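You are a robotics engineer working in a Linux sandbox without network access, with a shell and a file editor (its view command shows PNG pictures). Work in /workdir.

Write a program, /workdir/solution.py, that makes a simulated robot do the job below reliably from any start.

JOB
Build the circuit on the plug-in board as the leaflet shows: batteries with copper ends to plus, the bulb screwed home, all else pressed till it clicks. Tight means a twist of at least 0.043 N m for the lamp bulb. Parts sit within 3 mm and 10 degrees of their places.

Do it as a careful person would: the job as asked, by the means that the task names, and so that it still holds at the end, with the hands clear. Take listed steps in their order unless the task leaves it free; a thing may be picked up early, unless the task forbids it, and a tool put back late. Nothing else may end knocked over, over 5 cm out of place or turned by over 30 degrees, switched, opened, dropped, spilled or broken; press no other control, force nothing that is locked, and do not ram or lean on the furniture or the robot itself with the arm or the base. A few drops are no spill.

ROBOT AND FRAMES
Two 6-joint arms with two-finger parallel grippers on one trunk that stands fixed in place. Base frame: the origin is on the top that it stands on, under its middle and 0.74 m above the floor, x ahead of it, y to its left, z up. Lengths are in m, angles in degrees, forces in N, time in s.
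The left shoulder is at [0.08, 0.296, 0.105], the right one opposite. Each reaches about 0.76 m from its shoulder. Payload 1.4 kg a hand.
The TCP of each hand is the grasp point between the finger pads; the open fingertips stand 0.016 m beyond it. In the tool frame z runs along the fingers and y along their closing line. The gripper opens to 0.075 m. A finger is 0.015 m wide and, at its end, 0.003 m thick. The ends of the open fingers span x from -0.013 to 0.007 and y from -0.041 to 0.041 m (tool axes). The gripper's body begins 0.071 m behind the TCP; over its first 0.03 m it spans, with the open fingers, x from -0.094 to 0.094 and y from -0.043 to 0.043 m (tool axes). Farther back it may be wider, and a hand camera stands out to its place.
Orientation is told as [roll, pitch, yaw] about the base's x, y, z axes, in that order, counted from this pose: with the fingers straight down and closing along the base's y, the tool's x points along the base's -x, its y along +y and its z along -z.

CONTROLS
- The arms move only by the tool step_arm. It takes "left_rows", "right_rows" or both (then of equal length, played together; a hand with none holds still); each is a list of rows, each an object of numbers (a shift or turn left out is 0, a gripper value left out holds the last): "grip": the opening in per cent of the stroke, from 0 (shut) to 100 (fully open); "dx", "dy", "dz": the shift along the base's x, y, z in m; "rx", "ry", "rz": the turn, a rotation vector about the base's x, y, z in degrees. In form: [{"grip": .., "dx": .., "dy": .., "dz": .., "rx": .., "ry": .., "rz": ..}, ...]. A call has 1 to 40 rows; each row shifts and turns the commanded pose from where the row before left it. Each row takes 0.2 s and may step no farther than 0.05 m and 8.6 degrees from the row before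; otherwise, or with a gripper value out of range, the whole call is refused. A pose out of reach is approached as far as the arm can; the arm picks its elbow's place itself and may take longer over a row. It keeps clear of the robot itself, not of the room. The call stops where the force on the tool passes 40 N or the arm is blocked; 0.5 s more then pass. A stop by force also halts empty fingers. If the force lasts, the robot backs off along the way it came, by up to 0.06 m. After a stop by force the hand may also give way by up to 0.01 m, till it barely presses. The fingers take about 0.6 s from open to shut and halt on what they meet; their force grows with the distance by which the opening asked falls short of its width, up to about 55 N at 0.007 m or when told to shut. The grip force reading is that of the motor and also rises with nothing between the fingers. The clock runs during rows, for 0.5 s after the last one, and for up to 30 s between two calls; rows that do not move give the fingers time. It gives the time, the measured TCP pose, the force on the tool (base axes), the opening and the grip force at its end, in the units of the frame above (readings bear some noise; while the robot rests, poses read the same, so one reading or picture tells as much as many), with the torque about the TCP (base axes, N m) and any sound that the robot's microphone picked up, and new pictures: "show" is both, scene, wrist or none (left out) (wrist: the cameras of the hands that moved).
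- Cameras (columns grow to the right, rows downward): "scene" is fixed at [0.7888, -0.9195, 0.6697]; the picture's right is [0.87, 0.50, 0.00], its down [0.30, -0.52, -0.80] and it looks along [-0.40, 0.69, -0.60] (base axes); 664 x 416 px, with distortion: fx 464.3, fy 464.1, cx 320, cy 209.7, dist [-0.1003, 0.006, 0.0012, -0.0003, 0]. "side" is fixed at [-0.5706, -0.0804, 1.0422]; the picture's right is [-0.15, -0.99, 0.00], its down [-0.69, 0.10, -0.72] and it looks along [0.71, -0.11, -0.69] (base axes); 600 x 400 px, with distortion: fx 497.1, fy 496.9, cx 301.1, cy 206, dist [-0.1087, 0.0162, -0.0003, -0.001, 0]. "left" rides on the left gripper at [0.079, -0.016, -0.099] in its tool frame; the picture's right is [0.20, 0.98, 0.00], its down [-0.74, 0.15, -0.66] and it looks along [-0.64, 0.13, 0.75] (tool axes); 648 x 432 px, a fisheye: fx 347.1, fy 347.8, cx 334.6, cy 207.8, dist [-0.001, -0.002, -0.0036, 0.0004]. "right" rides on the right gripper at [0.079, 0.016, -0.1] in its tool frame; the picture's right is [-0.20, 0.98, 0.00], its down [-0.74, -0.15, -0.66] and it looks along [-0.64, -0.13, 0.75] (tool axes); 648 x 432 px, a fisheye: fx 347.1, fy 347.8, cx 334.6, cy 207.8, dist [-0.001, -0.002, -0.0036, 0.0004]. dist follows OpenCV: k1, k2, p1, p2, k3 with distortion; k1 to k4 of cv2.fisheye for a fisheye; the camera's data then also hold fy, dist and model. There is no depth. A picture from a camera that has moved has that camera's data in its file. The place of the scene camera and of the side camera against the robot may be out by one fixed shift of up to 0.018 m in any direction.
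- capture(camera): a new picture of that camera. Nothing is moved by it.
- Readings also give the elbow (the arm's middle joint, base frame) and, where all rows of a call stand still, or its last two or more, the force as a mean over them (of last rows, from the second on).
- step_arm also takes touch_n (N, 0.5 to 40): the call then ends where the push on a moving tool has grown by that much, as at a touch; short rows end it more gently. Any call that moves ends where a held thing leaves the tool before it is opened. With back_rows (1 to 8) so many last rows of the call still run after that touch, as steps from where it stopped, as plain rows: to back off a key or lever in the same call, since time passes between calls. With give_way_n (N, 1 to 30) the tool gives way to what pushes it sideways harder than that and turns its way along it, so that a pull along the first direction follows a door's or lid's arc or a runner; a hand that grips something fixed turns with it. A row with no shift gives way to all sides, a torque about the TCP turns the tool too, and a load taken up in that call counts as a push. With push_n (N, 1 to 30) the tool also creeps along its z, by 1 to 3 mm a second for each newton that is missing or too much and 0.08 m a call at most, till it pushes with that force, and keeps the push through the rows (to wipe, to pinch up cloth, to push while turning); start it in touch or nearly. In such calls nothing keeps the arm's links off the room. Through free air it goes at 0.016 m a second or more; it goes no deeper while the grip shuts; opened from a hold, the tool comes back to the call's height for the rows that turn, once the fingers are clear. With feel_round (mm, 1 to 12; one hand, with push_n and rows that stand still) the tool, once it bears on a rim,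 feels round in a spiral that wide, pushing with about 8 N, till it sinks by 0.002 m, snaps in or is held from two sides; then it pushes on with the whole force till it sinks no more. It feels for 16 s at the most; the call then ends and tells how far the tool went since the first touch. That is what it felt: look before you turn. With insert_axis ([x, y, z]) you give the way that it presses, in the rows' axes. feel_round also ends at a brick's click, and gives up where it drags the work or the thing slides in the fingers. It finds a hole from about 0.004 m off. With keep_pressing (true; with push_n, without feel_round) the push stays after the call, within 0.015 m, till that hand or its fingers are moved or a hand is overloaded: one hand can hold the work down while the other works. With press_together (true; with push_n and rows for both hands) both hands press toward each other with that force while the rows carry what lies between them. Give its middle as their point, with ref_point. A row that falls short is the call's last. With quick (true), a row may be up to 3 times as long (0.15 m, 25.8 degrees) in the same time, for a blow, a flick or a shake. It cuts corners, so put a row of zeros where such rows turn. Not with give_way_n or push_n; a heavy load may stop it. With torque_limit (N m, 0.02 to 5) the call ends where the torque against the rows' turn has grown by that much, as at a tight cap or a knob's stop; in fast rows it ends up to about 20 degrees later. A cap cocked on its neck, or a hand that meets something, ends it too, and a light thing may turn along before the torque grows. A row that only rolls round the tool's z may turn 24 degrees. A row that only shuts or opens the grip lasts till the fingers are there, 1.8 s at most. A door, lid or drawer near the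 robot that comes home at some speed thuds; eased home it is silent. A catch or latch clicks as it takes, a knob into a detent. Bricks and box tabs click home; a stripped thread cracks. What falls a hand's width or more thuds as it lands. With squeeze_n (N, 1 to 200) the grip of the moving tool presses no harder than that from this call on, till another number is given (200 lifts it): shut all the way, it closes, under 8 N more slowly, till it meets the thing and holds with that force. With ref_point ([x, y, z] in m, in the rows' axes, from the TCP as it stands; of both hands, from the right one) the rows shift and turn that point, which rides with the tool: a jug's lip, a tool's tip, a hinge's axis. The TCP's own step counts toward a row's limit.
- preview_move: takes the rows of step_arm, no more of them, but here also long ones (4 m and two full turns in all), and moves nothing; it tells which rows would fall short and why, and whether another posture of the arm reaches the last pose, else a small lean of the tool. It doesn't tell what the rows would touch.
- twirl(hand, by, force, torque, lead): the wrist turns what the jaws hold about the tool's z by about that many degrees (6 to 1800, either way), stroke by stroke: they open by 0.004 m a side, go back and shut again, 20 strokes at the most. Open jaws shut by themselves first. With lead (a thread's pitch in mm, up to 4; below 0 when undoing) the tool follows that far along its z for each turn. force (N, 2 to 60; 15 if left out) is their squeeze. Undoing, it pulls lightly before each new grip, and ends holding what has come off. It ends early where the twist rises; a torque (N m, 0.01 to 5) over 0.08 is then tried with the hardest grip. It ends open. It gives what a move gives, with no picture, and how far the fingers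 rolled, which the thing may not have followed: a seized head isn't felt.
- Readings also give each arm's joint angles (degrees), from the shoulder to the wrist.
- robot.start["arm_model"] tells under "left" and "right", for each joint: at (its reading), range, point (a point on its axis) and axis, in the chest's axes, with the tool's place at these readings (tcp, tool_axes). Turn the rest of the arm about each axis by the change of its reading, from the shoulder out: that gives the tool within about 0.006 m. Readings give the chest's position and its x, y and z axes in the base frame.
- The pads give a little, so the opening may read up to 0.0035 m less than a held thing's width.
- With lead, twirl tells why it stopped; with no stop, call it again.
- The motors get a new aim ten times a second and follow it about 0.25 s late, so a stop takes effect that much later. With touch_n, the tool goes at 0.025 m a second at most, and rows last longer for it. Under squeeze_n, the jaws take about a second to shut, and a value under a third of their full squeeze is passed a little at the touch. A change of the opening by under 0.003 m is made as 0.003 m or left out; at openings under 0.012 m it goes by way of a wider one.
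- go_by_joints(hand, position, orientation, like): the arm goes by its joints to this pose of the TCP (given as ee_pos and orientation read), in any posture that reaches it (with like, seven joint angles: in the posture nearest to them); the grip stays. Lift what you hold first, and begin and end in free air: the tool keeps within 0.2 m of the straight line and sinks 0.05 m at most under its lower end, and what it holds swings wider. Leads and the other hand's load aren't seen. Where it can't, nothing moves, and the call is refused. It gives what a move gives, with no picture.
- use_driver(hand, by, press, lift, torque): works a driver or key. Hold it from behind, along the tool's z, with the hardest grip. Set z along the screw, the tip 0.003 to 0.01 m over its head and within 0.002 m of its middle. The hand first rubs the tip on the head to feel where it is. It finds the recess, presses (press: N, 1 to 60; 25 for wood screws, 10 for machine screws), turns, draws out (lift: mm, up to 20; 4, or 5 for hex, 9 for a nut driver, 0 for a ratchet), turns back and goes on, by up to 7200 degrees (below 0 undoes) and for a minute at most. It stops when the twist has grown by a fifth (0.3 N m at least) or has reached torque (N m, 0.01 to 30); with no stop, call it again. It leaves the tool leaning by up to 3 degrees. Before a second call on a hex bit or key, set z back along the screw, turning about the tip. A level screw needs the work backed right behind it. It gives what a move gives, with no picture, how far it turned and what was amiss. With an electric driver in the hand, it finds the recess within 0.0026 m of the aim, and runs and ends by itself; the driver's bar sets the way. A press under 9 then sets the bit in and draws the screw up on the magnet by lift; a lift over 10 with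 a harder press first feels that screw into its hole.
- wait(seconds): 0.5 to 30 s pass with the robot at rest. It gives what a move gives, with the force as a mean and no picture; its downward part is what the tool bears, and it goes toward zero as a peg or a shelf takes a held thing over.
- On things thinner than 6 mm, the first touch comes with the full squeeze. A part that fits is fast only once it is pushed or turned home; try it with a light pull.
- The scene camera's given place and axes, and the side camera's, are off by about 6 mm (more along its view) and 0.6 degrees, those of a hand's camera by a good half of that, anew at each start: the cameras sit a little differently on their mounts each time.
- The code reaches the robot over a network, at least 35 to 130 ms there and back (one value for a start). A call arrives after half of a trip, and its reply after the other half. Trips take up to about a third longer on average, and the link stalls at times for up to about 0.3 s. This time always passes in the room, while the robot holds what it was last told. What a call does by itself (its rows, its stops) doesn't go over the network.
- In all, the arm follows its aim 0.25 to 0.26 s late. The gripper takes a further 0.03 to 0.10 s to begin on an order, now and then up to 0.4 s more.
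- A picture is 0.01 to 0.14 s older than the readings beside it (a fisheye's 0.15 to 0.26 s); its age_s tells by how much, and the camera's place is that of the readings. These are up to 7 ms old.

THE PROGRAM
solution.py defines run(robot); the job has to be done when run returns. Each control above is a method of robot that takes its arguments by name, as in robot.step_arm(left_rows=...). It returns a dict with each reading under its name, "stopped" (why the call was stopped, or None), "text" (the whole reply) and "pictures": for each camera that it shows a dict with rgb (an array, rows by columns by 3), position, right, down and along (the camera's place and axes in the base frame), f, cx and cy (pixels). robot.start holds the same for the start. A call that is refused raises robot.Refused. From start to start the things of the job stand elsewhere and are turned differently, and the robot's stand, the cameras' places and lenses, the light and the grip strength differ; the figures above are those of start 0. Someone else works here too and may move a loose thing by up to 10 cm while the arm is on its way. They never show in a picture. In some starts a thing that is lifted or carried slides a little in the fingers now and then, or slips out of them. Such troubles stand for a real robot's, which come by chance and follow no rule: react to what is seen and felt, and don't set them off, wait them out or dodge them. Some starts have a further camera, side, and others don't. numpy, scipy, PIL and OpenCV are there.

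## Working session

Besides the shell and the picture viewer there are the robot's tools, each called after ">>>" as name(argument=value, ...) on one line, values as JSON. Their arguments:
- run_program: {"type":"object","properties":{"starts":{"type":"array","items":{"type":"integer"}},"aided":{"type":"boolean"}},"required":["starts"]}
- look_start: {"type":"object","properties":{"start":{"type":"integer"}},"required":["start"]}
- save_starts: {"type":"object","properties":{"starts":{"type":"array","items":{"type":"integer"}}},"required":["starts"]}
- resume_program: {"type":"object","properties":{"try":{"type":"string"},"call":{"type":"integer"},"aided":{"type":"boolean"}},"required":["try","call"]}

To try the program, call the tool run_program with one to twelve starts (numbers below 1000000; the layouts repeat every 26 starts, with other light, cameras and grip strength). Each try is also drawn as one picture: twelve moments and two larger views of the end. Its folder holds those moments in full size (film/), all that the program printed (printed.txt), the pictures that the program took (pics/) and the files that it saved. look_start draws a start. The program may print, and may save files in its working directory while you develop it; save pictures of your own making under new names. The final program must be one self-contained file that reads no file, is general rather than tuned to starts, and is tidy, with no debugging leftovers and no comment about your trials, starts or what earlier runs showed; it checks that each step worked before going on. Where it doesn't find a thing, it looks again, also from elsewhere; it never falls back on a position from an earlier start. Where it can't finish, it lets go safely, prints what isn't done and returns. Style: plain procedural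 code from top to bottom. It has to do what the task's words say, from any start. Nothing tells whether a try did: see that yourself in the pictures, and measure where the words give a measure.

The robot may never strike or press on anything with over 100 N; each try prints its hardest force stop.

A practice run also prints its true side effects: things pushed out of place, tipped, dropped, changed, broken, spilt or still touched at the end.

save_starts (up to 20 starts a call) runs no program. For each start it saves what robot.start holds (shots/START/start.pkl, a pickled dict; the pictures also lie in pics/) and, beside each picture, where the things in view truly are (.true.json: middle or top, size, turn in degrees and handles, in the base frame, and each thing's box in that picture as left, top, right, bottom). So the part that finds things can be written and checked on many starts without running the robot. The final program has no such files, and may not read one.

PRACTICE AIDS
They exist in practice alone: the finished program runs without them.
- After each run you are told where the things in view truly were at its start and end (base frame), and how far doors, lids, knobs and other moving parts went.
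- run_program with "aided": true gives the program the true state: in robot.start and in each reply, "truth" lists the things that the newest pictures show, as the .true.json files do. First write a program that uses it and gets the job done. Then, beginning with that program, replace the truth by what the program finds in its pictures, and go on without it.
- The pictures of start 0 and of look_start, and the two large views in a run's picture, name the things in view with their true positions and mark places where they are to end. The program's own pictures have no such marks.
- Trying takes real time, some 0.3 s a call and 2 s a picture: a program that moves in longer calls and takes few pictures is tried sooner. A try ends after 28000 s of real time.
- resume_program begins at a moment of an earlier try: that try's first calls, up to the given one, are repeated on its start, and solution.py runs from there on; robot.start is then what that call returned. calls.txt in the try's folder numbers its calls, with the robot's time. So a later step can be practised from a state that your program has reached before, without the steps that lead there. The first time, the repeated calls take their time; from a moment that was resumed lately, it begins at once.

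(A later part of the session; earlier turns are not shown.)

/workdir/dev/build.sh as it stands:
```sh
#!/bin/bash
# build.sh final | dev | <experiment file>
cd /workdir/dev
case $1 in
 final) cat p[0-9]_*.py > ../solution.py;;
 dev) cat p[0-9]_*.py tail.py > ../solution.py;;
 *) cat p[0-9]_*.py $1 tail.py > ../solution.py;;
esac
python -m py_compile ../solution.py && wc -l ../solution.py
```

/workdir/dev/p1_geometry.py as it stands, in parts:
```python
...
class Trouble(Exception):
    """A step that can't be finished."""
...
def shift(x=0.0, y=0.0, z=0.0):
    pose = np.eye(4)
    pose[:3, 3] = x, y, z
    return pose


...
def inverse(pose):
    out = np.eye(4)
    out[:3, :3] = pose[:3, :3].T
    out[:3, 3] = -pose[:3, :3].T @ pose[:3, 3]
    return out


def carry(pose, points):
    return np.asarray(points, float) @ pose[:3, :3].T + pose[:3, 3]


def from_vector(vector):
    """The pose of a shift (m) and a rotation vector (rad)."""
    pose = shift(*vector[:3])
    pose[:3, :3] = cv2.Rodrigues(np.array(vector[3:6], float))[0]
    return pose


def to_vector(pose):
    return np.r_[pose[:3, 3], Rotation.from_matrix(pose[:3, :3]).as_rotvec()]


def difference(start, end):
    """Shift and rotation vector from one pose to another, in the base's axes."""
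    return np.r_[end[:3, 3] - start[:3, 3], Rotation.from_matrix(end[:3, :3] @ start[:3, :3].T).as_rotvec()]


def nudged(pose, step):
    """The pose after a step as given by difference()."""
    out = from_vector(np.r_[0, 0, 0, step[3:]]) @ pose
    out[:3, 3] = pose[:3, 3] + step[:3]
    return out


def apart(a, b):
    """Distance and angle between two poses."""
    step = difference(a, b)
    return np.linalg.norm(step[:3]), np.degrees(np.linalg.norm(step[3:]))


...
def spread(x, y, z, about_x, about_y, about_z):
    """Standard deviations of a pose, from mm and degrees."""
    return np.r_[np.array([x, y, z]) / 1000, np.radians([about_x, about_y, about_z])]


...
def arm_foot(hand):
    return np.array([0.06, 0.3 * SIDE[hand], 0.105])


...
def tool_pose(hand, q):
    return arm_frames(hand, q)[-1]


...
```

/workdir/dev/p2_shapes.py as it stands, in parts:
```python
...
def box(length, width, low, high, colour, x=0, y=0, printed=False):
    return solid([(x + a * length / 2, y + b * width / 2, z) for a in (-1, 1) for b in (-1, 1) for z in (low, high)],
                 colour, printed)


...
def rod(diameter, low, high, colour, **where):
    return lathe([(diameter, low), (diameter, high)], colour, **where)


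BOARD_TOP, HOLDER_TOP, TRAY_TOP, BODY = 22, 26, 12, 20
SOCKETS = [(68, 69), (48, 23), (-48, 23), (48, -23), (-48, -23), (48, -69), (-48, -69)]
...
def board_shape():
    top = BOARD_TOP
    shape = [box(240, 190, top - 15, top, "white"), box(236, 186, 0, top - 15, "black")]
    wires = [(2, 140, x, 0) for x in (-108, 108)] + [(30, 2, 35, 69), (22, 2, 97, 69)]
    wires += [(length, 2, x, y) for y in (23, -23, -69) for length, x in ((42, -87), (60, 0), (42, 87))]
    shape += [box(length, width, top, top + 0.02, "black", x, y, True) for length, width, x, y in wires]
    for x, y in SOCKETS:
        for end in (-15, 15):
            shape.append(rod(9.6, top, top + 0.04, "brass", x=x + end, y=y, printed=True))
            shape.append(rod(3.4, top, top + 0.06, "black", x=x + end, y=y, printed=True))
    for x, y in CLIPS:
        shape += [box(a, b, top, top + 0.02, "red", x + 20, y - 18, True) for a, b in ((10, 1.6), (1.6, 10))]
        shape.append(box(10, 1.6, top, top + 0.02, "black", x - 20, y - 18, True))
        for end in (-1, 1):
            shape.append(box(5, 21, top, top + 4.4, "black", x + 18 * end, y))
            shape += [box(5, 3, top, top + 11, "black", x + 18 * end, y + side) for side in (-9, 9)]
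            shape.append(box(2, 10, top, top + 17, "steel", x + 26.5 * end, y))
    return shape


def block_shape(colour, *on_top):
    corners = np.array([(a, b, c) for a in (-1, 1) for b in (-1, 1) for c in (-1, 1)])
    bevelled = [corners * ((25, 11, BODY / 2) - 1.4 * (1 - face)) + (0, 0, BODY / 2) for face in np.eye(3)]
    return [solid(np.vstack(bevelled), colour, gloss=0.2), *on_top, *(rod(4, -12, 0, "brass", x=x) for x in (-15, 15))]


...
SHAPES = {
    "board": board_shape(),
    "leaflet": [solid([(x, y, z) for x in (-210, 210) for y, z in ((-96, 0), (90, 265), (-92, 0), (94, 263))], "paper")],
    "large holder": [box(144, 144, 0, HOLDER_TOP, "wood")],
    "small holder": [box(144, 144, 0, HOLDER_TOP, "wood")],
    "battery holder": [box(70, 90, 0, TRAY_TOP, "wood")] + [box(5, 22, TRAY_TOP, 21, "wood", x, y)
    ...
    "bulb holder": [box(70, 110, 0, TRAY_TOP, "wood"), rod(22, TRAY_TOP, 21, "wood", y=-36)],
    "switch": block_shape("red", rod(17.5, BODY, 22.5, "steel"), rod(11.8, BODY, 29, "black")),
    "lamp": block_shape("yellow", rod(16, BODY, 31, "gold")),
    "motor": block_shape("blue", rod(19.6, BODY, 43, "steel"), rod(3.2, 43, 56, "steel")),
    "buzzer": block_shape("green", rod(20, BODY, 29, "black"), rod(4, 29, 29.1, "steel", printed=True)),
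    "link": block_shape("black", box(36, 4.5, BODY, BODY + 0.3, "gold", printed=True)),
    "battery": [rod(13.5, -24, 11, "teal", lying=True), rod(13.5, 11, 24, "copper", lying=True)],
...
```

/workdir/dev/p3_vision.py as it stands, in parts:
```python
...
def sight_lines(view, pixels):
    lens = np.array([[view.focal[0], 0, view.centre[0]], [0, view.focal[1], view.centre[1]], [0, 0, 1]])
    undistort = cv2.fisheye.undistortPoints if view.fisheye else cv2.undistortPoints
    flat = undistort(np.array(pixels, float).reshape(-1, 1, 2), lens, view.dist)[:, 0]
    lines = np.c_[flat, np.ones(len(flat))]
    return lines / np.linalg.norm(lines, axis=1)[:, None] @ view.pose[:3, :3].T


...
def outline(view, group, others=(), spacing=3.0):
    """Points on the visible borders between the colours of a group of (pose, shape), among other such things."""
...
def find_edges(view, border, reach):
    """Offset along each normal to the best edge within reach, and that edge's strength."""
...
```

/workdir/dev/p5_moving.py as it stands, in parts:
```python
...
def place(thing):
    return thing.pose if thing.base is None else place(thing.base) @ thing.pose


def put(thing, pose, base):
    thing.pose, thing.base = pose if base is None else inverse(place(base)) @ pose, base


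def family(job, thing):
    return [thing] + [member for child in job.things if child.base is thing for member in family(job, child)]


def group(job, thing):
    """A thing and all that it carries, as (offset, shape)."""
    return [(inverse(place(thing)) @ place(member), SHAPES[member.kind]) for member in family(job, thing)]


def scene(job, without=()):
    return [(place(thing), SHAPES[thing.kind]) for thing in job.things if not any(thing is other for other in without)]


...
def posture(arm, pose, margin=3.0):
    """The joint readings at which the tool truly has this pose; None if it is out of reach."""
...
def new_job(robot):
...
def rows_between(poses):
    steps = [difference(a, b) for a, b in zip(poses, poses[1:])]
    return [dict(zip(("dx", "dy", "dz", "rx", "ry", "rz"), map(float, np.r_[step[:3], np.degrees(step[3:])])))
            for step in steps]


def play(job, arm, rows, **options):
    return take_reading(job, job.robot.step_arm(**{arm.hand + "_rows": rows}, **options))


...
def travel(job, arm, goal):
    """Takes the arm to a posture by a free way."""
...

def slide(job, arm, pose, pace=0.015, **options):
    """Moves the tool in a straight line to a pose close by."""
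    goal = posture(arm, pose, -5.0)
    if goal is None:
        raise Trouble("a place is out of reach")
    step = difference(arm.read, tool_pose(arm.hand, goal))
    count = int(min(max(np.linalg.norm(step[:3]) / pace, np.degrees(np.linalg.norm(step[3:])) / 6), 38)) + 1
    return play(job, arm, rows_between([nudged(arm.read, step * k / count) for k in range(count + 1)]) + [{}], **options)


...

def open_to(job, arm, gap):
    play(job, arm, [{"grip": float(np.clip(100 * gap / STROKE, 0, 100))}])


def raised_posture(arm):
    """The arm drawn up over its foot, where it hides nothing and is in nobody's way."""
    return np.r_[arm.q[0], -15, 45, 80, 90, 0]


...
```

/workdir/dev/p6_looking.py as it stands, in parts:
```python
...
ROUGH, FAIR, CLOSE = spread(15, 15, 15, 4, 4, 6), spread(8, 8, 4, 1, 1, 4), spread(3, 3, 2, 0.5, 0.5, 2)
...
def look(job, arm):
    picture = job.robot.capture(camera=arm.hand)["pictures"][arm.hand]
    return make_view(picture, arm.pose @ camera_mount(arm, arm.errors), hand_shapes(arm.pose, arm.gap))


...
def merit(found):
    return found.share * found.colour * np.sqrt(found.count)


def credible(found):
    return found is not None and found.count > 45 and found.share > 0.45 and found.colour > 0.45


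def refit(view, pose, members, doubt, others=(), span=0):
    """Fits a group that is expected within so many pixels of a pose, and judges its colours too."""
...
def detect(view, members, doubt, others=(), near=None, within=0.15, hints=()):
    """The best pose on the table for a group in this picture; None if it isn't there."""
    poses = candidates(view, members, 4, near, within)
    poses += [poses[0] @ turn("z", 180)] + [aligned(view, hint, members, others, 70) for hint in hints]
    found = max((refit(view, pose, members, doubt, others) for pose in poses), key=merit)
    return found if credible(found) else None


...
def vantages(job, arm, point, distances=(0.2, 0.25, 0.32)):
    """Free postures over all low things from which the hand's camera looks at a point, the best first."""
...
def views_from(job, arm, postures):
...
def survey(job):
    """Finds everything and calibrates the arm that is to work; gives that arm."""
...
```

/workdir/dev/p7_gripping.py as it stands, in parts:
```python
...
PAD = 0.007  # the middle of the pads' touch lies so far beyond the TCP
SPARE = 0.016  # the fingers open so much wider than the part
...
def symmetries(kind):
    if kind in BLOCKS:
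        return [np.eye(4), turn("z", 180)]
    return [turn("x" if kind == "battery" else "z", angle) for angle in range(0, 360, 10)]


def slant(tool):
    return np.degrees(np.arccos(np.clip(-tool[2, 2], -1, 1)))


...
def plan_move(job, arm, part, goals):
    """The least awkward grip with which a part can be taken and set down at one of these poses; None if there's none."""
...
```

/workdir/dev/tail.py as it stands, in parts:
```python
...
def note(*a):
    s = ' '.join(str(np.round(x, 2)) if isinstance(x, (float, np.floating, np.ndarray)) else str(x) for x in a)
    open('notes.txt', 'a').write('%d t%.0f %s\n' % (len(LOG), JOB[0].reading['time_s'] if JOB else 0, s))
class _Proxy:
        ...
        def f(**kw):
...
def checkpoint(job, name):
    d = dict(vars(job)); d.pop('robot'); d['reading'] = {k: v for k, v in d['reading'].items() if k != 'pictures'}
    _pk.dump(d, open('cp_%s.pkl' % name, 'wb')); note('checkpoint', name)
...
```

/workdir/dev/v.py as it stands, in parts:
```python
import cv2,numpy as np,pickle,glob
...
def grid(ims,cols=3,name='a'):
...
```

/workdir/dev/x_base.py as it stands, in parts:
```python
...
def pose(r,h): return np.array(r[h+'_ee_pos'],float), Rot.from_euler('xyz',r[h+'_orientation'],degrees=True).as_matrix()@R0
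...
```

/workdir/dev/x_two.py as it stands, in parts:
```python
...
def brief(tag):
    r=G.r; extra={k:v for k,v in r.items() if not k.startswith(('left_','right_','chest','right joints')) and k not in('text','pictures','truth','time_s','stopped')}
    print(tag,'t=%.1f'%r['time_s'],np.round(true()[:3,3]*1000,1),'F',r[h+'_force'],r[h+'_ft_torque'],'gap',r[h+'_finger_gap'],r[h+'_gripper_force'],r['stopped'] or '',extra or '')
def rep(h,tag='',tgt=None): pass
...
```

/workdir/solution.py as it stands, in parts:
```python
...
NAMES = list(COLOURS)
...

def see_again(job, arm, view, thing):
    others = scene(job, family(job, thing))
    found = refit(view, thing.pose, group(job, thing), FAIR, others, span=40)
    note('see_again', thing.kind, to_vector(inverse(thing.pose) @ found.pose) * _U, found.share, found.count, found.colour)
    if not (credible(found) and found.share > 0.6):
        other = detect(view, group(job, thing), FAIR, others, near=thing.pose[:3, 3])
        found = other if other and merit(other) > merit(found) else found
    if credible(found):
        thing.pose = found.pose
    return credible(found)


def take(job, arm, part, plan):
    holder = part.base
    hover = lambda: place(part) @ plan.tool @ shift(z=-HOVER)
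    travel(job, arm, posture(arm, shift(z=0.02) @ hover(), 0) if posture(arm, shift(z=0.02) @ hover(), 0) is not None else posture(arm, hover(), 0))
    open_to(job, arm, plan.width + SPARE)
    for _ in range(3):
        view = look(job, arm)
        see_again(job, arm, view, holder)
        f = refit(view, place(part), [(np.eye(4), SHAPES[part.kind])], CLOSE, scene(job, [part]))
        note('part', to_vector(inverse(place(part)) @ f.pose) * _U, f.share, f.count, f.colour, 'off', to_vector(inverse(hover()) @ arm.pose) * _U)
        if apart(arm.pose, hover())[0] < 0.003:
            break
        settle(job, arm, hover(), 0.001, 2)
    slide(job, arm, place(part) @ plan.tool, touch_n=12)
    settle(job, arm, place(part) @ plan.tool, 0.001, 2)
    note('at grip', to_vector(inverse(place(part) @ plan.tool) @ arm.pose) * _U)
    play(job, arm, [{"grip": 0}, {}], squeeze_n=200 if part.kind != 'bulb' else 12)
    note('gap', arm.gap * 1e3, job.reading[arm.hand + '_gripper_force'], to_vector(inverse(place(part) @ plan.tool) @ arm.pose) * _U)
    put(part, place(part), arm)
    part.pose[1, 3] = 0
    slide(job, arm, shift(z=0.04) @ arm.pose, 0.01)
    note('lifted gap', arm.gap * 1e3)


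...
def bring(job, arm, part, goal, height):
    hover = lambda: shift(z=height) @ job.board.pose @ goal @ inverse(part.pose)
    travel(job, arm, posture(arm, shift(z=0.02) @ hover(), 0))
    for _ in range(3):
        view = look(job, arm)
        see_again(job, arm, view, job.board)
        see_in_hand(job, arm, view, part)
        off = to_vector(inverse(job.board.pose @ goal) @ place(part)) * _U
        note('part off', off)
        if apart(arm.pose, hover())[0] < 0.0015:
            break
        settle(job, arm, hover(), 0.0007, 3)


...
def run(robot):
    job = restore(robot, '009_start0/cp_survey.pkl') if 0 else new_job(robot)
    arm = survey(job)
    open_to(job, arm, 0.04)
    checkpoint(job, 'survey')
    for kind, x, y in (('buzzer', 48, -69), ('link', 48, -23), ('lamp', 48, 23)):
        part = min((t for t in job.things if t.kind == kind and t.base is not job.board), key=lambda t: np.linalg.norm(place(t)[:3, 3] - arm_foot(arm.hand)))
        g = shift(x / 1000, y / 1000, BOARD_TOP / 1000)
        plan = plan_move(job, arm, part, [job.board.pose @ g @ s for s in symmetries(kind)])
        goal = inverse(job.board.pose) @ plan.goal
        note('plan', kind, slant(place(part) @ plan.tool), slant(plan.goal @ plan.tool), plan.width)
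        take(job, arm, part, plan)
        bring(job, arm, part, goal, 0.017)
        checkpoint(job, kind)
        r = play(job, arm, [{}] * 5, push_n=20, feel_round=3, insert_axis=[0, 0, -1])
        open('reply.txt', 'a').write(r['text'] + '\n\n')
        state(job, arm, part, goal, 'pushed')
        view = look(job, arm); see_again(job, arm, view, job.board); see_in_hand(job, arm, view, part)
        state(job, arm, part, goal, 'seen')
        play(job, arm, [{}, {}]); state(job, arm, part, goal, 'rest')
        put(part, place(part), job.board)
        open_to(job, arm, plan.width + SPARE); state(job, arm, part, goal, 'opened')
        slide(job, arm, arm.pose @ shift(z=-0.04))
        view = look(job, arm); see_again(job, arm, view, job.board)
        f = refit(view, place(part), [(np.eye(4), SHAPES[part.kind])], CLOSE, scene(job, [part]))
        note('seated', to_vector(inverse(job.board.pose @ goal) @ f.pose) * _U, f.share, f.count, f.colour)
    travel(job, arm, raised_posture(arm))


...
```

```bash
cd /workdir/dev; cat >> dv.py <<'EOF'
def residuals(v,T,shape,oth):
    b=outline(v,[(T,shape)],oth,spacing=1.5); o,s=find_edges(v,b,4); mm=o*np.linalg.norm(b.points-v.pose[:3,3],axis=1)/v.focal[0]*1e3
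    p=carry(inverse(T),b.points)*1e3; eye=carry(inverse(T),v.pose[:3,3]); p[:,0]*=np.sign(eye[0]); p[:,1]*=np.sign(eye[1])
    n3=sight_lines(v,b.pixels+b.normals)-sight_lines(v,b.pixels); n3=n3@T[:3,:3]*(np.sign(eye[0]),np.sign(eye[1]),1); n3/=np.linalg.norm(n3,axis=1)[:,None]
    out={}
    for c,pp,n,m,ss in zip(b.colours,p,n3,mm,s):
        body=abs(pp[0])>23 or (abs(pp[1])>9.5 and pp[2]<20.01 and NAMES[c]==shape[0].colour)
        d=('near' if n[0]>0 else 'far') if abs(n[1])<.6 else ('camside' if n[1]>0 else 'offside')
        key=('B' if body else NAMES[c][:3])+'-'+d+(('-lo' if pp[2]<2 else '-hi' if pp[2]>18 else '-v') if body else '')
        out.setdefault(key,[]).append((m,ss))
    return ' '.join('%s %.1f(%d,%.1f)'%(k,np.median([a for a,b in x]),len(x),np.median([b for a,b in x])) for k,x in sorted(out.items()) if len(x)>7)
EOF
sed -i '/^tune2/d' t25.py; cat >> t25.py <<'EOF'
for v,T,k,oth in cases: print(v.tag[:3],k,residuals(v,T,SHAPES[k],oth))
EOF
python t25.py
```

```text
28  link B-camside-lo 2.6(57,0.0) B-camside-v -0.9(18,0.3) B-far-hi -0.9(25,0.4) B-near-lo 0.7(23,0.1) B-offside-hi -0.3(62,0.4) B-offside-v 0.5(19,0.2) gol-camside -0.3(45,0.4) gol-offside 0.1(44,0.4)
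28  buzzer B-camside-hi -0.0(66,0.4) B-camside-v -0.9(20,0.3) B-far-hi -0.6(26,0.4) B-near-lo 0.8(24,0.2) B-offside-hi -0.6(49,0.4) B-offside-v 0.1(21,0.3) bla-camside -0.3(30,0.4) bla-far -1.0(16,0.5) bla-near -0.1(17,0.2) bla-offside -0.4(37,0.6)
31  link B-camside-lo 2.2(63,0.0) B-camside-v -0.9(20,0.1) B-far-hi -1.0(26,0.4) B-near-lo 0.9(25,0.1) B-offside-hi -0.3(67,0.5) B-offside-v 0.7(21,0.2) gol-camside -0.3(49,0.5) gol-offside 0.1(48,0.4)
31  buzzer B-camside-hi -0.1(70,0.5) B-camside-v -0.3(23,0.3) B-far-hi -0.9(31,0.4) B-near-lo 0.7(27,0.3) B-offside-hi -0.6(54,0.5) B-offside-v 0.1(23,0.3) bla-camside -0.2(42,0.3) bla-far -1.2(22,0.4) bla-near 0.7(19,0.2) bla-offside -0.6(37,0.7)
53  link B-camside-hi -0.7(61,0.5) B-camside-v -0.6(20,0.2) B-far-hi -0.5(27,0.6) B-near-lo 0.6(24,0.1) B-offside-hi 0.1(64,0.5) B-offside-v 0.7(21,0.2) gol-camside -0.5(47,0.6) gol-offside 0.4(46,0.6)
56  link B-camside-hi -0.7(70,0.6) B-camside-v -0.7(25,0.2) B-far-hi -0.6(32,0.7) B-near-lo 0.6(28,0.1) B-offside-hi 0.0(74,0.7) B-offside-v 0.7(24,0.2) gol-camside -0.6(55,0.7) gol-offside 0.3(54,0.7)
80  lamp B-camside-hi 0.5(62,0.3) B-camside-v 0.0(21,0.5) B-far-hi -0.5(27,0.3) B-near-lo 0.9(24,0.5) B-offside-hi -0.3(65,0.5) B-offside-v 0.7(21,0.6) gol-camside 0.4(35,1.0) gol-far -0.9(15,0.4) gol-near 1.6(12,1.6) gol-offside 0.4(34,1.5)
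80  switch B-camside-hi -0.1(50,0.4) B-camside-v -0.5(17,0.4) B-far-hi -0.1(18,0.5) B-near-lo 0.8(19,0.4) B-offside-hi -0.6(50,0.4) B-offside-v -0.4(16,0.5) bla-camside -0.3(12,0.4) bla-far -1.0(11,0.5) bla-offside -0.4(13,0.5) ste-camside -0.1(13,0.5) ste-near -0.9(17,0.7) ste-offside -0.5(14,0.5)
80  link B-camside-lo 2.7(58,0.0) B-camside-v -1.3(18,0.3) B-far-hi -1.2(24,0.4) B-near-lo 1.1(23,0.1) B-offside-hi -0.2(62,0.5) B-offside-v 0.9(20,0.1) gol-camside -0.3(44,0.5) gol-offside 0.1(44,0.5)
80  link B-camside-lo 0.2(45,0.0) B-camside-v -1.2(14,0.4) B-far-hi -1.1(18,0.5) B-near-lo 0.9(22,0.1) B-offside-hi -0.4(47,0.5) B-offside-v 0.3(16,0.1) gol-camside -0.2(35,0.5) gol-offside 0.2(36,0.5)
83  lamp B-camside-hi -0.1(70,0.5) B-camside-v -0.0(24,0.6) B-far-hi -0.6(28,0.3) B-near-lo 0.9(27,0.4) B-offside-hi -0.6(75,0.6) B-offside-v 0.6(24,0.6) gol-camside 0.2(39,1.2) gol-far -0.9(19,1.0) gol-near 0.9(15,1.3) gol-offside 0.1(35,1.5)
83  switch B-camside-hi -0.2(53,0.4) B-camside-v -0.4(19,0.5) B-far-hi -0.6(19,0.2) B-near-lo 0.8(24,0.4) B-offside-hi -0.6(53,0.4) B-offside-v -0.4(18,0.5) bla-camside -0.4(12,0.4) bla-far -1.1(12,0.5) bla-offside -0.4(13,0.5) ste-camside -0.5(15,0.6) ste-near -0.9(18,0.6) ste-offside -0.4(15,0.4)
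83  link B-camside-lo 2.4(65,0.0) B-camside-v -1.0(20,0.1) B-far-hi -1.2(26,0.4) B-near-lo 0.8(26,0.1) B-offside-hi -0.2(69,0.6) B-offside-v 0.9(21,0.1) gol-camside -0.3(50,0.5) gol-offside 0.1(50,0.5)
83  link B-camside-lo 2.0(48,0.0) B-far-hi -1.1(11,0.5) B-near-lo 1.1(23,0.1) B-offside-hi 0.2(51,0.5) B-offside-v 0.4(17,0.1) gol-camside -0.2(38,0.5) gol-offside 0.1(38,0.4)
```

```bash
cd /workdir/dev; python - <<'EOF'
s=open('p2_shapes.py').read()
s=s.replace("BODY = 22, 26, 12, 20","BODY = 22, 26, 12, 19.5").replace("- 1.4 * (1 - face)","- 1.8 * (1 - face)")
s=s.replace('rod(17.5, BODY, 22.5, "steel"), rod(11.8, BODY, 29, "black")','rod(16.4, BODY, 22.5, "steel"), rod(11.2, BODY, 28.4, "black")')
s=s.replace('rod(16, BODY, 31, "gold")','rod(16.6, BODY, 30.5, "gold")')
s=s.replace('rod(20, BODY, 29, "black"), rod(4, 29, 29.1, "steel", printed=True)','rod(19.6, BODY, 28.2, "black"), rod(3.8, 28.2, 28.5, "steel", printed=True)')
s=s.replace('box(36, 4.5, BODY, BODY + 0.3, "gold", printed=True)','box(35.6, 4.2, BODY, BODY + 0.4, "gold", printed=True)')
s=s.replace('box(2, 10, top, top + 17,','box(2, 10, top, top + 17.5,')
open('p2_shapes.py','w').write(s)
s=open('p5_moving.py').read()
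a=s.index("def slide("); b=s.index("def open_to(")
s=s[:a]+'''def creep(job, arm, *postures, pace=0.012, **options):
    """Moves the tool in straight lines through postures close by."""
    poses = [arm.read]
    for q in postures:
        if q is None:
            raise Trouble("a place is out of reach")
        start = poses[-1]
        step = difference(start, tool_pose(arm.hand, q))
        count = int(min(max(np.linalg.norm(step[:3]) / pace, np.degrees(np.linalg.norm(step[3:])) / 6), 18)) + 1
        poses += [nudged(start, step * (k + 1) / count) for k in range(count)]
    return play(job, arm, rows_between(poses) + [{}], **options)


def slide(job, arm, pose, **options):
    return creep(job, arm, posture(arm, pose, -5.0), **options)


'''+s[b:]
open('p5_moving.py','w').write(s)
EOF
cat > e6.py <<'EOF'


LEAD_IN = np.array([0.7, 0, 0, 0, 0.7, 0.7])
FIRM, SLIPPED = spread(0.7, 1, 0.7, 0.1, 0.15, 0.1), spread(5, 2, 5, 0.3, 12, 0.3)
UP = np.array([0, 0, 1.0])


def short_of(arm, pose, way, share):
    q = posture(arm, shift(*(way * share)) @ pose, -3.0)
    return None if q is None else q + LEAD_IN * min(share, 1.4)


def alone(thing):
    return [(np.eye(4), SHAPES[thing.kind])]


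def see_again(job, arm, view, thing):
    others = scene(job, family(job, thing))
    found = refit(view, thing.pose, group(job, thing), FAIR, others, span=40)
    note('see_again', thing.kind, to_vector(inverse(thing.pose) @ found.pose) * _U, found.share, found.count, found.colour, 'z', found.pose[2, 3] * 1e3)
    if not (credible(found) and found.share > 0.6):
        other = detect(view, group(job, thing), FAIR, others, near=thing.pose[:3, 3])
        found = other if other and merit(other) > merit(found) else found
    if credible(found):
        thing.pose = found.pose
    return credible(found)


def take(job, arm, part, plan):
    holder = part.base
    spot = lambda: place(part) @ plan.tool
    way = -0.03 * spot()[:3, 2]
    open_to(job, arm, plan.width + SPARE)
    travel(job, arm, short_of(arm, spot(), way, 1.4))
    view = look(job, arm)
    see_again(job, arm, view, holder)
    creep(job, arm, short_of(arm, spot(), way, 0.7))
    view = look(job, arm)
    see_again(job, arm, view, holder)
    f = refit(view, place(part), alone(part), CLOSE, scene(job, [part]))
    note('part', to_vector(inverse(place(part)) @ f.pose) * _U, f.share, f.count, f.colour)
    slide(job, arm, spot())
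    note('at grip', to_vector(inverse(spot()) @ arm.pose) * _U)
    play(job, arm, [{"grip": 0}, {}], squeeze_n=200 if part.kind != 'bulb' else 12)
    note('gap', arm.gap * 1e3, job.reading[arm.hand + '_gripper_force'], to_vector(inverse(spot()) @ arm.pose) * _U)
    miss = to_vector(inverse(spot()) @ arm.pose)
    part.pose, part.base = inverse(plan.tool @ from_vector(miss * (1, 0, 1, 0, 1, 0))), arm
    slide(job, arm, shift(z=0.04) @ arm.pose, pace=0.01)
    note('lifted gap', arm.gap * 1e3)


def see_in_hand(job, arm, view, part):
    pad = arm.pose @ shift(z=PAD)
    members, others = [(inverse(pad) @ place(part), SHAPES[part.kind])], scene(job, [part])
    firm, slipped = refit(view, pad, members, FIRM, others), refit(view, pad, members, SLIPPED, others)
    for n, f in (('firm', firm), ('slip', slipped)):
        note('in hand', n, to_vector(inverse(pad) @ f.pose) * _U, f.share, f.count, f.colour)
    d, a = apart(pad, slipped.pose)
    f = slipped if (d > 0.004 or a > 4) and slipped.share > firm.share else firm
    return f.pose @ members[0][0]


def off(job, goal, pose):
    return to_vector(inverse(job.board.pose @ goal) @ pose) * _U


def insert(job, arm, part, goal, rim, depth):
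    way = 0.018 * UP
    for attempt in range(5):
        entry = lambda: shift(z=rim) @ job.board.pose @ goal @ in_hand
        in_hand = inverse(part.pose)
        if attempt:
            creep(job, arm, short_of(arm, entry(), way, 1.2))
        else:
            travel(job, arm, short_of(arm, entry(), way, 1.5))
        for share in ((0.55, 0.25) if attempt == 0 else (0.55, 0.25)):
            if attempt == 0 or share < 0.5:
                view = look(job, arm)
                see_again(job, arm, view, job.board)
                seen = see_in_hand(job, arm, view, part)
                in_hand = inverse(seen) @ arm.pose
                note('part off', off(job, goal, seen))
            creep(job, arm, short_of(arm, entry(), way, share))
            note('lag', arm.q - short_of(arm, entry(), way, share), off(job, goal, arm.pose @ inverse(in_hand)))
        creep(job, arm, short_of(arm, entry(), way, 0), posture(arm, shift(z=-depth) @ entry(), -5), pace=0.004)
        o = off(job, goal, arm.pose @ inverse(in_hand))
        note('descended', o, 'F', np.array(job.reading[arm.hand + '_force']))
        view = look(job, arm)
        see_again(job, arm, view, job.board)
        seen = see_in_hand(job, arm, view, part)
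        note('contact', off(job, goal, seen))
        if o[2] / 1000 < rim - depth / 2:
            put(part, seen, arm)
            return True
        line = seen[:3, 3] - view.pose[:3, 3]
        seen = shift(*(line * (rim - off(job, goal, seen)[2] / 1000) / line[2])) @ seen
        put(part, seen, arm)
        note('MISS', off(job, goal, seen))
    return False


def press(job, arm, force):
    r = play(job, arm, [{"dz": -0.005}] * 18, touch_n=force)
    open('reply.txt', 'a').write(r['text'] + '\n\n')


def run(robot):
    job = new_job(robot)
    arm = survey(job)
    open_to(job, arm, 0.04)
    checkpoint(job, 'survey')
    todo = [('buzzer', 48, -69, 0), ('link', 48, -23, 0), ('lamp', 48, 23, 0), ('motor', -48, -23, 0)]
    if arm.hand == 'left': todo = [('battery', -74, 69, 11.4), ('battery', -12, 69, 11.4), ('switch', 68, 69, 0), ('link', -48, 23, 0)]
    for kind, x, y, z in todo:
        part = min((t for t in job.things if t.kind == kind and t.base is not job.board), key=lambda t: np.linalg.norm(place(t)[:3, 3] - arm_foot(arm.hand)))
        g = shift(x / 1000, y / 1000, (BOARD_TOP + z) / 1000)
        if kind == 'battery' and x == -74:
            for view in views_from(job, arm, vantages(job, arm, place(part.base)[:3, 3])[:1]): see_again(job, arm, view, part.base)
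        plan = plan_move(job, arm, part, [job.board.pose @ g @ s for s in symmetries(kind)])
        goal = inverse(job.board.pose) @ plan.goal
        note('plan', kind, slant(place(part) @ plan.tool), slant(plan.goal @ plan.tool), plan.width)
        take(job, arm, part, plan)
        if not insert(job, arm, part, goal, *((0.012, 0.008) if kind != 'battery' else (0.0135, 0.008))):
            return
        checkpoint(job, kind)
        press(job, arm, 30)
        note('pressed', off(job, goal, place(part)), 'F', np.array(job.reading[arm.hand + '_force']))
        view = look(job, arm); see_again(job, arm, view, job.board); note('seen', off(job, goal, see_in_hand(job, arm, view, part)))
        put(part, job.board.pose @ goal, job.board)
        before = arm.pose
        open_to(job, arm, plan.width + SPARE); note('opened', difference(before, arm.pose) * _U)
        slide(job, arm, arm.pose @ shift(z=-0.04))
        view = look(job, arm); see_again(job, arm, view, job.board)
        f = refit(view, place(part), alone(part), CLOSE, scene(job, [part]))
        note('seated', off(job, goal, f.pose), f.share, f.count, f.colour)
    travel(job, arm, raised_posture(arm))
    checkpoint(job, 'end')
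EOF
python - <<'EOF'
s=open('/workdir/dev/e6.py').read()
s=s.replace("return to_vector(inverse(job.board.pose @ goal) @ pose) * _U","return np.r_[job.board.pose[:3, :3].T @ difference(job.board.pose @ goal, pose)[:3], job.board.pose[:3, :3].T @ difference(job.board.pose @ goal, pose)[3:]] * _U")
open('/workdir/dev/e6.py','w').write(s)
EOF
./build.sh e6.py
```

```text
1290 ../solution.py
```

>>> run_program(starts=[0,13])

```text
start 0: the program ran to its end; ended at 181 s after 114 calls; force stops 0; side effects: none; picture: runs/011_start0/film.png
truly, at the start (base frame, m): circuit board middle [0.374, -0.196, 0.02], turned -59.0 degrees; battery middle [0.623, -0.493, 0.023], turned -63.0 degrees; battery middle [0.663, -0.473, 0.023], turned -63.0 degrees; switch block middle [0.552, -0.417, 0.035], turned -45.0 degrees; link block middle [0.142, -0.126, 0.03], turned -47.0 degrees; lamp block middle [0.495, -0.36, 0.036], turned -45.0 degrees; motor block middle [0.127, -0.044, 0.048], turned -47.0 degrees; link block middle [0.552, -0.304, 0.03], turned -45.0 degrees; link block middle [0.609, -0.36, 0.03], turned -45.0 degrees; buzzer block middle [0.208, -0.064, 0.035], turned -47.0 degrees; lamp bulb middle [0.212, 0.105, 0.03], turned -38.0 degrees; toy propeller middle [0.249, 0.145, 0.023], turned -38.0 degrees; bulb holder middle [0.234, 0.133, 0.011], turned -38.0 degrees; leaflet middle [0.618, -0.042, 0.133], turned -37.0 degrees; small block holder middle [0.151, -0.07, 0.013], turned -47.0 degrees
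truly, at the end (base frame, m): circuit board middle [0.368, -0.2, 0.02], turned -59.0 degrees; battery middle [0.623, -0.493, 0.023], turned -63.0 degrees; battery middle [0.663, -0.473, 0.023], turned -63.0 degrees; switch block middle [0.552, -0.417, 0.035], turned -45.0 degrees; link block middle [0.373, -0.253, 0.026], turned 121.0 degrees; lamp block middle [0.412, -0.229, 0.032], turned -59.0 degrees; motor block middle [0.324, -0.17, 0.044], turned -59.0 degrees; link block middle [0.552, -0.304, 0.03], turned -45.0 degrees; link block middle [0.609, -0.36, 0.03], turned -45.0 degrees; buzzer block middle [0.333, -0.276, 0.031], turned 120.0 degrees; lamp bulb middle [0.212, 0.105, 0.03], turned -38.0 degrees; toy propeller middle [0.249, 0.145, 0.023], turned -38.0 degrees
calls 115 pics 39 real 284 cpu 24

start 13: the program ran to its end; ended at 56 s after 24 calls; force stops 0; side effects: none; picture: runs/011_start13/film.png
truly, at the start (base frame, m): circuit board middle [0.326, 0.236, 0.02], turned -130.0 degrees; battery middle [0.08, -0.106, 0.023], turned -149.0 degrees; battery middle [0.103, -0.144, 0.023], turned -149.0 degrees; switch block middle [0.062, 0.08, 0.035], turned -127.0 degrees; link block middle [0.375, 0.473, 0.03], turned -128.0 degrees; lamp block middle [0.111, 0.143, 0.036], turned -127.0 degrees; motor block middle [0.453, 0.5, 0.048], turned -128.0 degrees; link block middle [0.174, 0.095, 0.03], turned -127.0 degrees; link block middle [0.126, 0.031, 0.03], turned -127.0 degrees; buzzer block middle [0.446, 0.418, 0.035], turned -128.0 degrees; lamp bulb middle [0.526, 0.582, 0.03], turned -114.0 degrees; toy propeller middle [0.574, 0.557, 0.023], turned -114.0 degrees; battery holder middle [0.09, -0.124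, 0.011], turned -149.0 degrees; small block holder middle [0.432, 0.473, 0.013], turned -128.0 degrees; bulb holder middle [0.559, 0.568, 0.011], turned -114.0 degrees; large block holder middle [0.118, 0.087, 0.013], turned -127.0 degrees
truly, at the end (base frame, m): circuit board middle [0.326, 0.236, 0.02], turned -130.0 degrees; battery middle [0.08, -0.106, 0.023], turned -149.0 degrees; battery middle [0.103, -0.144, 0.023], turned -149.0 degrees; switch block middle [0.062, 0.08, 0.035], turned -127.0 degrees; link block middle [0.375, 0.473, 0.03], turned -128.0 degrees; lamp block middle [0.111, 0.143, 0.036], turned -127.0 degrees; motor block middle [0.453, 0.5, 0.048], turned -128.0 degrees; link block middle [0.174, 0.095, 0.03], turned -127.0 degrees; link block middle [0.126, 0.031, 0.03], turned -127.0 degrees; buzzer block middle [0.446, 0.418, 0.035], turned -128.0 degrees; lamp bulb middle [0.526, 0.582, 0.03], turned -114.0 degrees; toy propeller middle [0.574, 0.557, 0.023], turned -114.0 degrees; battery holder middle [0.09, -0.124, 0.011], turned -149.0 degrees; large block holder middle [0.118, 0.087, 0.013], turned -127.0 degrees
Traceback (most recent call last):
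  File "solution.py", line 1284, in run
    try: _run(_Proxy(robot))
         ~~~~^^^^^^^^^^^^^^^
  File "solution.py", line 1214, in run
    take(job, arm, part, plan)
    ~~~~^^^^^^^^^^^^^^^^^^^^^^
  File "solution.py", line 1126, in take
    travel(job, arm, short_of(arm, spot(), way, 1.4))
    ~~~~~~^^^^^^^^^^^^^^^^^^^^^^^^^^^^^^^^^^^^^^^^^^^
  File "solution.py", line 762, in travel
    raise Trouble("there is no free way")
<run_path>.Trouble: there is no free way

calls 25 pics 11 real 73 cpu 13
```

```bash
cd /workdir/runs/011_start0; sed -n '/checkpoint survey/,$p' notes.txt | cut -c1-200 | sed 's/  */ /g; s/play<press<run<run//'; tail -4 ../011_start13/notes.txt | cut -c1-200
```

```text
27 t60 checkpoint survey
27 t60 plan buzzer 0.0 0.1 0.02
30 t64 see_again small holder [ 2.57 2.13 0.22 -0.01 -0.08 0.28] 0.8 695 0.88 z 0.22
32 t66 see_again small holder [ 0.72 0.26 -0.09 0.11 -0. -0.26] 0.74 721 0.87 z 0.13
32 t66 part [ 0.23 0.25 -0.05 0.09 0.19 0.21] 0.72 196 0.86
33 t68 at grip [-0.34 -0.52 -0.02 -0.02 0.04 -0.29]
34 t69 gap 21.2 55.7 [-0.15 -0.36 0.87 0.09 0.05 -0.19]
35 t71 lifted gap 21.2
37 t76 see_again board [-1.03 -0.47 0.07 0.21 0.13 -0.27] 0.94 904 0.99 z 0.35
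37 t76 in hand firm [ 1.01 -0.36 -0.68 0. -0.03 -0. ] 0.71 135 0.48
37 t76 in hand slip [ 1.36 -0.3 -1.14 0.02 -0.42 -0.07] 0.69 133 0.48
37 t76 part off [-3.02 2.31 41.79 -0.95 -1.52 0.75]
38 t78 lag [ 0.14 0.09 -0.44 0.35 0.24 0.51] [-0.22 1.39 22.92 -0.36 -0.53 -0.37]
39 t78 see_again board [-0.45 -0.15 0.27 0.06 0.05 0.05] 0.94 980 0.99 z 0.62
39 t78 in hand firm [ 0.56 -0.39 -0.28 0. -0.04 -0.01] 0.72 134 0.49
39 t78 in hand slip [ 1.41 -0.34 -1.21 0.06 -0.19 -0.11] 0.76 134 0.48
39 t78 part off [ 0.6 1.51 22.36 -0.42 -0.58 -0.42]
40 t80 lag [-0.21 0.15 0.21 -0.13 -0.18 -0.18] [-0.34 -0.66 15.01 -0.18 0.13 -0.03]
41 t81 descended [ 0.33 0.15 5.9 0.21 0.11 -0.05] F [0.1 0.1 0. ]
42 t81 see_again board [-0.36 0.03 -0.06 0.02 0.03 0.01] 0.95 1016 0.94 z 0.56
42 t81 in hand firm [ 0.24 -0.46 -0.03 0. -0.03 -0. ] 0.56 133 0.49
42 t81 in hand slip [ 1.02 -0.38 -0.74 0.03 -0.6 -0.09] 0.56 135 0.48
42 t81 contact [ 0.98 0.05 5.75 0.2 0.09 -0.06]
42 t81 checkpoint buzzer
43 t81 !  {'stopped': "stopped in row 11 (right hand): the force on the tool changed by as much as was asked; the commanded pose now lies on the row's line, as far along as the to
43 t84 pressed [-0.58 -1.59 -0.23 0.62 0.36 -0.18] F [-2. 1. 2.1]
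44 t84 see_again board [-1.11 -1.56 -0.19 -0.03 -0.06 -0.11] 0.95 1013 0.95 z 0.37
44 t84 in hand firm [ 0.34 0.06 -0.43 0.01 -0.03 -0. ] 0.56 133 0.49
44 t84 in hand slip [ 0.99 0.13 -1.09 0.06 -0.78 -0.11] 0.61 133 0.49
44 t84 seen [ 0.36 0.11 0.29 0.65 0.39 -0.07]
45 t86 opened [ 0.28 -1.19 -2.37 -0.15 0.59 -0.07]
47 t88 see_again board [ 0.73 -0.22 0.36 -0.11 0.09 -0.01] 0.89 1141 0.72 z 0.72
47 t88 seated [ 1.06 -0.15 -0.55 0.04 -0.26 -0.13] 0.6 184 0.51
47 t88 plan link 0.13 0.18 0.02
51 t96 see_again small holder [-0.62 0.13 0.36 0.18 0.02 0.23] 0.84 445 0.93 z 0.5
53 t97 see_again small holder [ 0.36 0.02 -0.42 0.02 -0.02 -0.12] 0.84 468 0.92 z 0.07
53 t97 part [-1.83 0.45 -2.37 -0.03 0.18 -0.02] 0.9 175 0.88
54 t98 at grip [ 0.29 1.14 -0.16 -0.05 0.3 -0.21]
55 t100 gap 21.2 54.5 [-0.01 0.87 -0.06 0.05 0.31 -0.2 ]
56 t102 lifted gap 21.2
59 t108 see_again board [ 0.92 0.25 -0.31 0.1 -0.1 -0.23] 0.84 1013 0.8 z 0.41
59 t108 in hand firm [ 0.71 -0.65 0.21 0.01 -0.01 -0.04] 0.79 155 0.52
59 t108 in hand slip [ 0.91 -0.58 -0.1 0.06 -2.24 -0.51] 0.92 156 0.53
59 t108 part off [-3.02 1.35 38.74 -0.71 -0.97 0.48]
60 t110 lag [ 0.04 0.09 -0.32 0.24 0.06 0.48] [-0.69 1.4 22.48 -0.24 -0.39 -0.44]
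61 t110 see_again board [-0.35 -0.37 -0.2 -0.03 0.11 0.05] 0.85 1090 0.81 z 0.2
61 t110 in hand firm [ 0.65 -0.63 0.12 0. -0. -0.04] 0.84 153 0.51
61 t110 in hand slip [ 0.88 -0.59 -0.06 0.06 -2. -0.52] 0.91 154 0.52
61 t110 part off [-0.38 1.73 22.85 -0.21 -0.5 -0.49]
62 t112 lag [ 0.13 -0.25 0.47 -0.41 -0.05 0.14] [-1.49 0.27 15.7 0.09 -0.21 -0.01]
63 t113 descended [ 0.32 0.13 4.59 -0.08 0.23 -0. ] F [-0.1 0.8 0.5]
64 t113 see_again board [-0.24 0.19 0.16 0.06 -0.05 0.05] 0.83 1173 0.78 z 0.37
64 t113 in hand firm [-0.13 -0.63 0.24 -0. 0.01 -0.04] 0.71 151 0.56
64 t113 in hand slip [ 0.88 -0.53 -0.31 0.06 -1.07 -0.51] 0.84 153 0.57
64 t113 contact [ 1.34 -0.06 4.29 -0.14 0.3 -0.05]
64 t113 checkpoint link
65 t113 !  {'stopped': "stopped in row 13 (right hand): the force on the tool changed by as much as was asked; the commanded pose now lies on the row's line, as far along as the t
65 t117 pressed [-0.43 -2.82 -0.87 0.6 0.75 -0.2 ] F [-1.2 0.2 2. ]
66 t117 see_again board [-1.44 -2.57 -0.19 -0.04 -0.07 -0.19] 0.84 1197 0.81 z 0.17
66 t117 in hand firm [-0.2 0.17 -0.18 0. -0.02 -0.02] 0.67 151 0.54
66 t117 in hand slip [ 1.03 0.2 -0.36 0.03 -3.52 -0.35] 0.8 154 0.56
66 t117 seen [ 1.32 0.07 -0.58 0.64 0.8 0.01]
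67 t118 opened [ 1.3 -0.01 -2.71 -0.02 0.53 -0.07]
69 t120 see_again board [ 0.49 0.31 0.34 -0.02 -0.02 -0.02] 0.86 1224 0.81 z 0.51
69 t120 seated [ 2.26 -0.25 -2.1 0.08 -0.09 0.16] 0.8 177 0.94
69 t120 plan lamp 5.0 4.95 0.02
73 t124 see_again large holder [-2.23 2.3 0.34 0.19 0.05 0.45] 0.71 858 0.82 z 0.34
75 t126 see_again large holder [-0.52 0.55 0.15 -0. -0.2 0.04] 0.66 896 0.78 z 0.5
75 t126 part [-1.36 -0.08 0.29 0.06 0.05 0.27] 0.74 187 1.0
76 t127 at grip [ 0.86 -0.05 1.56 0.12 0.2 -0.05]
77 t129 gap 21.2 54.7 [ 1.86 -0.53 1.58 0.04 -0.01 -0.05]
78 t130 lifted gap 21.2
80 t132 see_again board [ 0.67 0.08 -0.11 0.13 -0.12 -0.18] 0.83 1148 0.93 z 0.4
80 t132 in hand firm [ 1.16 -0.43 0. 0.01 0. -0.01] 0.78 130 0.9
80 t132 in hand slip [ 1.17 -0.35 0.68 -0.03 3.37 -0.03] 0.93 128 0.9
80 t132 part off [-5.37 2.73 34.27 -0.66 -0.4 0.16]
81 t134 lag [-0.15 0.15 -0.34 0.44 0.03 -0.03] [-0.23 -0.05 22.31 -0.37 -0.29 -0.13]
82 t134 see_again board [ 1.13 -0.19 -0.5 0.06 0.09 -0.17] 0.82 1190 0.93 z -0.1
82 t134 in hand firm [ 1.02 -0.52 0.15 0.01 0. -0. ] 0.74 130 0.91
82 t134 in hand slip [ 1.66 -0.43 0.04 0.01 3.93 0.01] 0.73 126 0.91
82 t134 part off [-1.35 0.24 22.72 -0.43 -0.38 0.03]
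83 t135 lag [ 0.12 -0.08 0.02 0.36 0.25 0.18] [-1.16 -1.13 16.74 -0.42 -0.28 -0.07]
84 t137 descended [ 0.27 -0.17 7.78 0.66 -0.25 -0.03] F [-0.6 1.8 -0.3]
85 t137 see_again board [-0.45 -0.32 0.46 -0.14 -0. 0.15] 0.82 1272 0.9 z 0.36
85 t137 in hand firm [ 0.73 -0.54 0.27 0. 0.01 0. ] 0.62 129 0.91
85 t137 in hand slip [ 0.94 -0.47 0.02 0.01 0.41 0. ] 0.72 130 0.9
85 t137 contact [ 1.08 -0.07 7.28 0.8 -0.25 -0.18]
85 t137 checkpoint lamp
86 t137 !  {'stopped': "stopped in row 14 (right hand): the force on the tool changed by as much as was asked; the commanded pose now lies on the row's line, as far along as the t
86 t141 pressed [ 0.04 -0.88 -0.19 2.4 -0.18 -0.12] F [3.8 0.9 2. ]
87 t141 see_again board [-0.86 -0.72 0.26 0.35 0.01 -0.13] 0.81 1323 0.91 z 0.61
87 t141 in hand firm [ 0.13 0.18 -0.54 0.01 -0.01 -0.01] 0.54 131 0.91
87 t141 in hand slip [ 1.53 0.67 -2.3 0.03 0.74 0. ] 0.68 133 0.9
87 t141 seen [ 0.67 0.25 -0.05 2.03 -0.2 0.02]
88 t143 opened [ 2.69 0.5 -0.42 0.17 -0.9 -0.06]
90 t144 see_again board [-0.41 0.67 -0.2 -0.3 -0.05 0.08] 0.83 1313 0.92 z 0.42
90 t144 seated [ 0.68 0.07 -0.1 0.01 -0.13 -0.26] 0.72 180 0.98
90 t144 plan motor 0.31 0.24 0.05
95 t154 see_again small holder [ 0.09 -0.99 -0.02 -0.3 0.1 -0.16] 0.83 443 0.99 z 0.05
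97 t156 see_again small holder [-0.21 0.18 -0.04 0.1 -0.02 0.06] 0.8 462 0.99 z 0.01
97 t156 part [-0.01 -1.06 1.87 -0.5 -0.1 -0.17] 0.77 209 0.96
98 t157 at grip [ 0.45 -0.22 -0.8 -0.15 0.16 0. ]
99 t159 gap 49.2 54.6 [ 0.91 -0.35 0.06 -0.07 0.5 -0.39]
100 t161 lifted gap 49.2
103 t164 see_again board [ 1.79 -1.92 -0.13 -0.34 -0.07 -0.07] 0.79 1440 0.85 z 0.28
103 t164 in hand firm [ 0.63 -0.32 -0.23 0.01 0.02 0.01] 0.54 189 0.93
103 t164 in hand slip [-0.3 -0.48 1.66 0.01 -1.24 0.1 ] 0.59 186 0.94
103 t164 part off [-3.7 -2.26 42.48 0.44 -0.8 -0.11]
104 t166 lag [ 0.03 0.12 -0.42 0.02 -0.05 0.15] [-1.28 2.09 22.82 0.25 -0.36 -0.11]
105 t166 see_again board [ 0.58 0.15 -0.14 0.05 0.12 -0.13] 0.77 1542 0.85 z 0.14
105 t166 in hand firm [ 0.4 -0.44 -0.67 0. 0.01 -0.01] 0.66 193 0.93
105 t166 in hand slip [-0.39 -0.53 1.72 0.05 -1.41 0.07] 0.62 190 0.92
105 t166 part off [-1.8 2.11 23.31 0.2 -0.48 0.03]
106 t168 lag [ 0.04 0.03 -0.02 0.05 0.07 0.11] [-0.52 -0.16 16.44 -0.08 -0.24 -0.07]
107 t169 descended [-0.78 0.78 4.04 -0. 0.05 0.53] F [-0.1 -0.5 1.9]
108 t169 see_again board [-0.69 0.15 -0.03 0.02 -0.07 0.12] 0.77 1626 0.87 z 0.11
108 t169 in hand firm [ 0.3 -0.42 -0.69 -0. -0.02 0.01] 0.49 193 0.96
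108 t169 in hand slip [-2.48 -0.66 2.38 -0. -4.59 0.06] 0.56 177 0.95
108 t169 contact [0.08 4.59 1.18 4.58 0.14 0.34]
108 t169 checkpoint motor
109 t169 !  {'stopped': "stopped in row 12 (right hand): the force on the tool changed by as much as was asked; the commanded pose now lies on the row's line, as far along as the 
109 t173 pressed [ 0.38 2.63 -2.98 5.46 0.18 0.55] F [-2.9 -0.6 1.1]
110 t173 see_again board [-0.07 -1.71 -0.02 0.01 0.04 0.29] 0.79 1670 0.87 z 0.09
110 t173 in hand firm [-0.01 -0.06 -0.27 0. 0.02 0. ] 0.72 136 0.95
110 t173 in hand slip [-0.32 -0.17 0.09 0.02 0.69 0.02] 0.7 137 0.96
110 t173 seen [ 0.4 4.59 -2.73 5.43 0.12 0.26]
111 t175 opened [ 0.04 0.11 0.05 -0.38 0.59 -0.01]
113 t177 see_again board [ 0.25 -0.41 0.68 -0.18 -0.02 -0.05] 0.75 1754 0.9 z 0.77
113 t177 seated [ 0.06 0.49 -0.6 -0.09 0.05 0.08] 0.71 196 0.99
114 t181 checkpoint end
20 t41 detect battery holder wrist [  90.86 -100.72    5.56] -150.41 share 0.61 92 col 0.77
21 t48 checkpoint survey
23 t54 see_again battery holder [23.79 15.32 -3.58  0.01  0.93  1.88] 0.81 247 0.92 z -3.58
23 t54 plan battery 13.44 9.94 0.01
```

```bash
cd /workdir/runs/011_start0; grep '  ! ' notes.txt | cut -c1-900 | head -3; sed -n 1,26p reply.txt | grep -v left_
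```

```text
43 t81    ! play<press<run<run {'stopped': "stopped in row 11 (right hand): the force on the tool changed by as much as was asked; the commanded pose now lies on the row's line, as far along as the tool got", 'heard': 'snap', 'stopped in row 11 (right hand)': "the force on the tool changed by as much as was asked; the commanded pose now lies on the row's line, as far along as the tool got"}
65 t113    ! play<press<run<run {'stopped': "stopped in row 13 (right hand): the force on the tool changed by as much as was asked; the commanded pose now lies on the row's line, as far along as the tool got", 'heard': 'snap', 'stopped in row 13 (right hand)': "the force on the tool changed by as much as was asked; the commanded pose now lies on the row's line, as far along as the tool got"}
86 t137    ! play<press<run<run {'stopped': "stopped in row 14 (right hand): the force on the tool changed by as much as was asked; the commanded pose now lies on the row's line, as far along as the tool got", 'heard': 'snap', 'stopped in row 14 (right hand)': "the force on the tool changed by as much as was asked; the commanded pose now lies on the row's line, as far along as the tool got"}
time_s: 84.5
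right_ee_pos: [0.3438, -0.2732, 0.0433]
right_orientation: [2.6, 3.3, -65.7]
right_force: [-2.0, 1.0, 2.1]
right_ft_torque: [-0.13, -0.12, -0.04]
right_finger_gap: 0.0212
right_gripper_force: 55.1
right_joint angles: [-4.8, 9.1, 0.0, 114.4, 55.9, 85.9, 61.0]
right_elbow: [0.121, -0.3052, 0.3658]
right joints allow a turn about the tool's z of: [50.0, -190.0]
chest position: [0.0001, -0.0001, 0.1049]
chest axes: [[1.0, 0.0, 0.0], [0.0, 1.0, 0.0], [0.0, 0.0, 1.0]]
heard: snap
stopped in row 11 (right hand): the force on the tool changed by as much as was asked; the commanded pose now lies on the row's line, as far along as the tool got

time_s: 117.0
```

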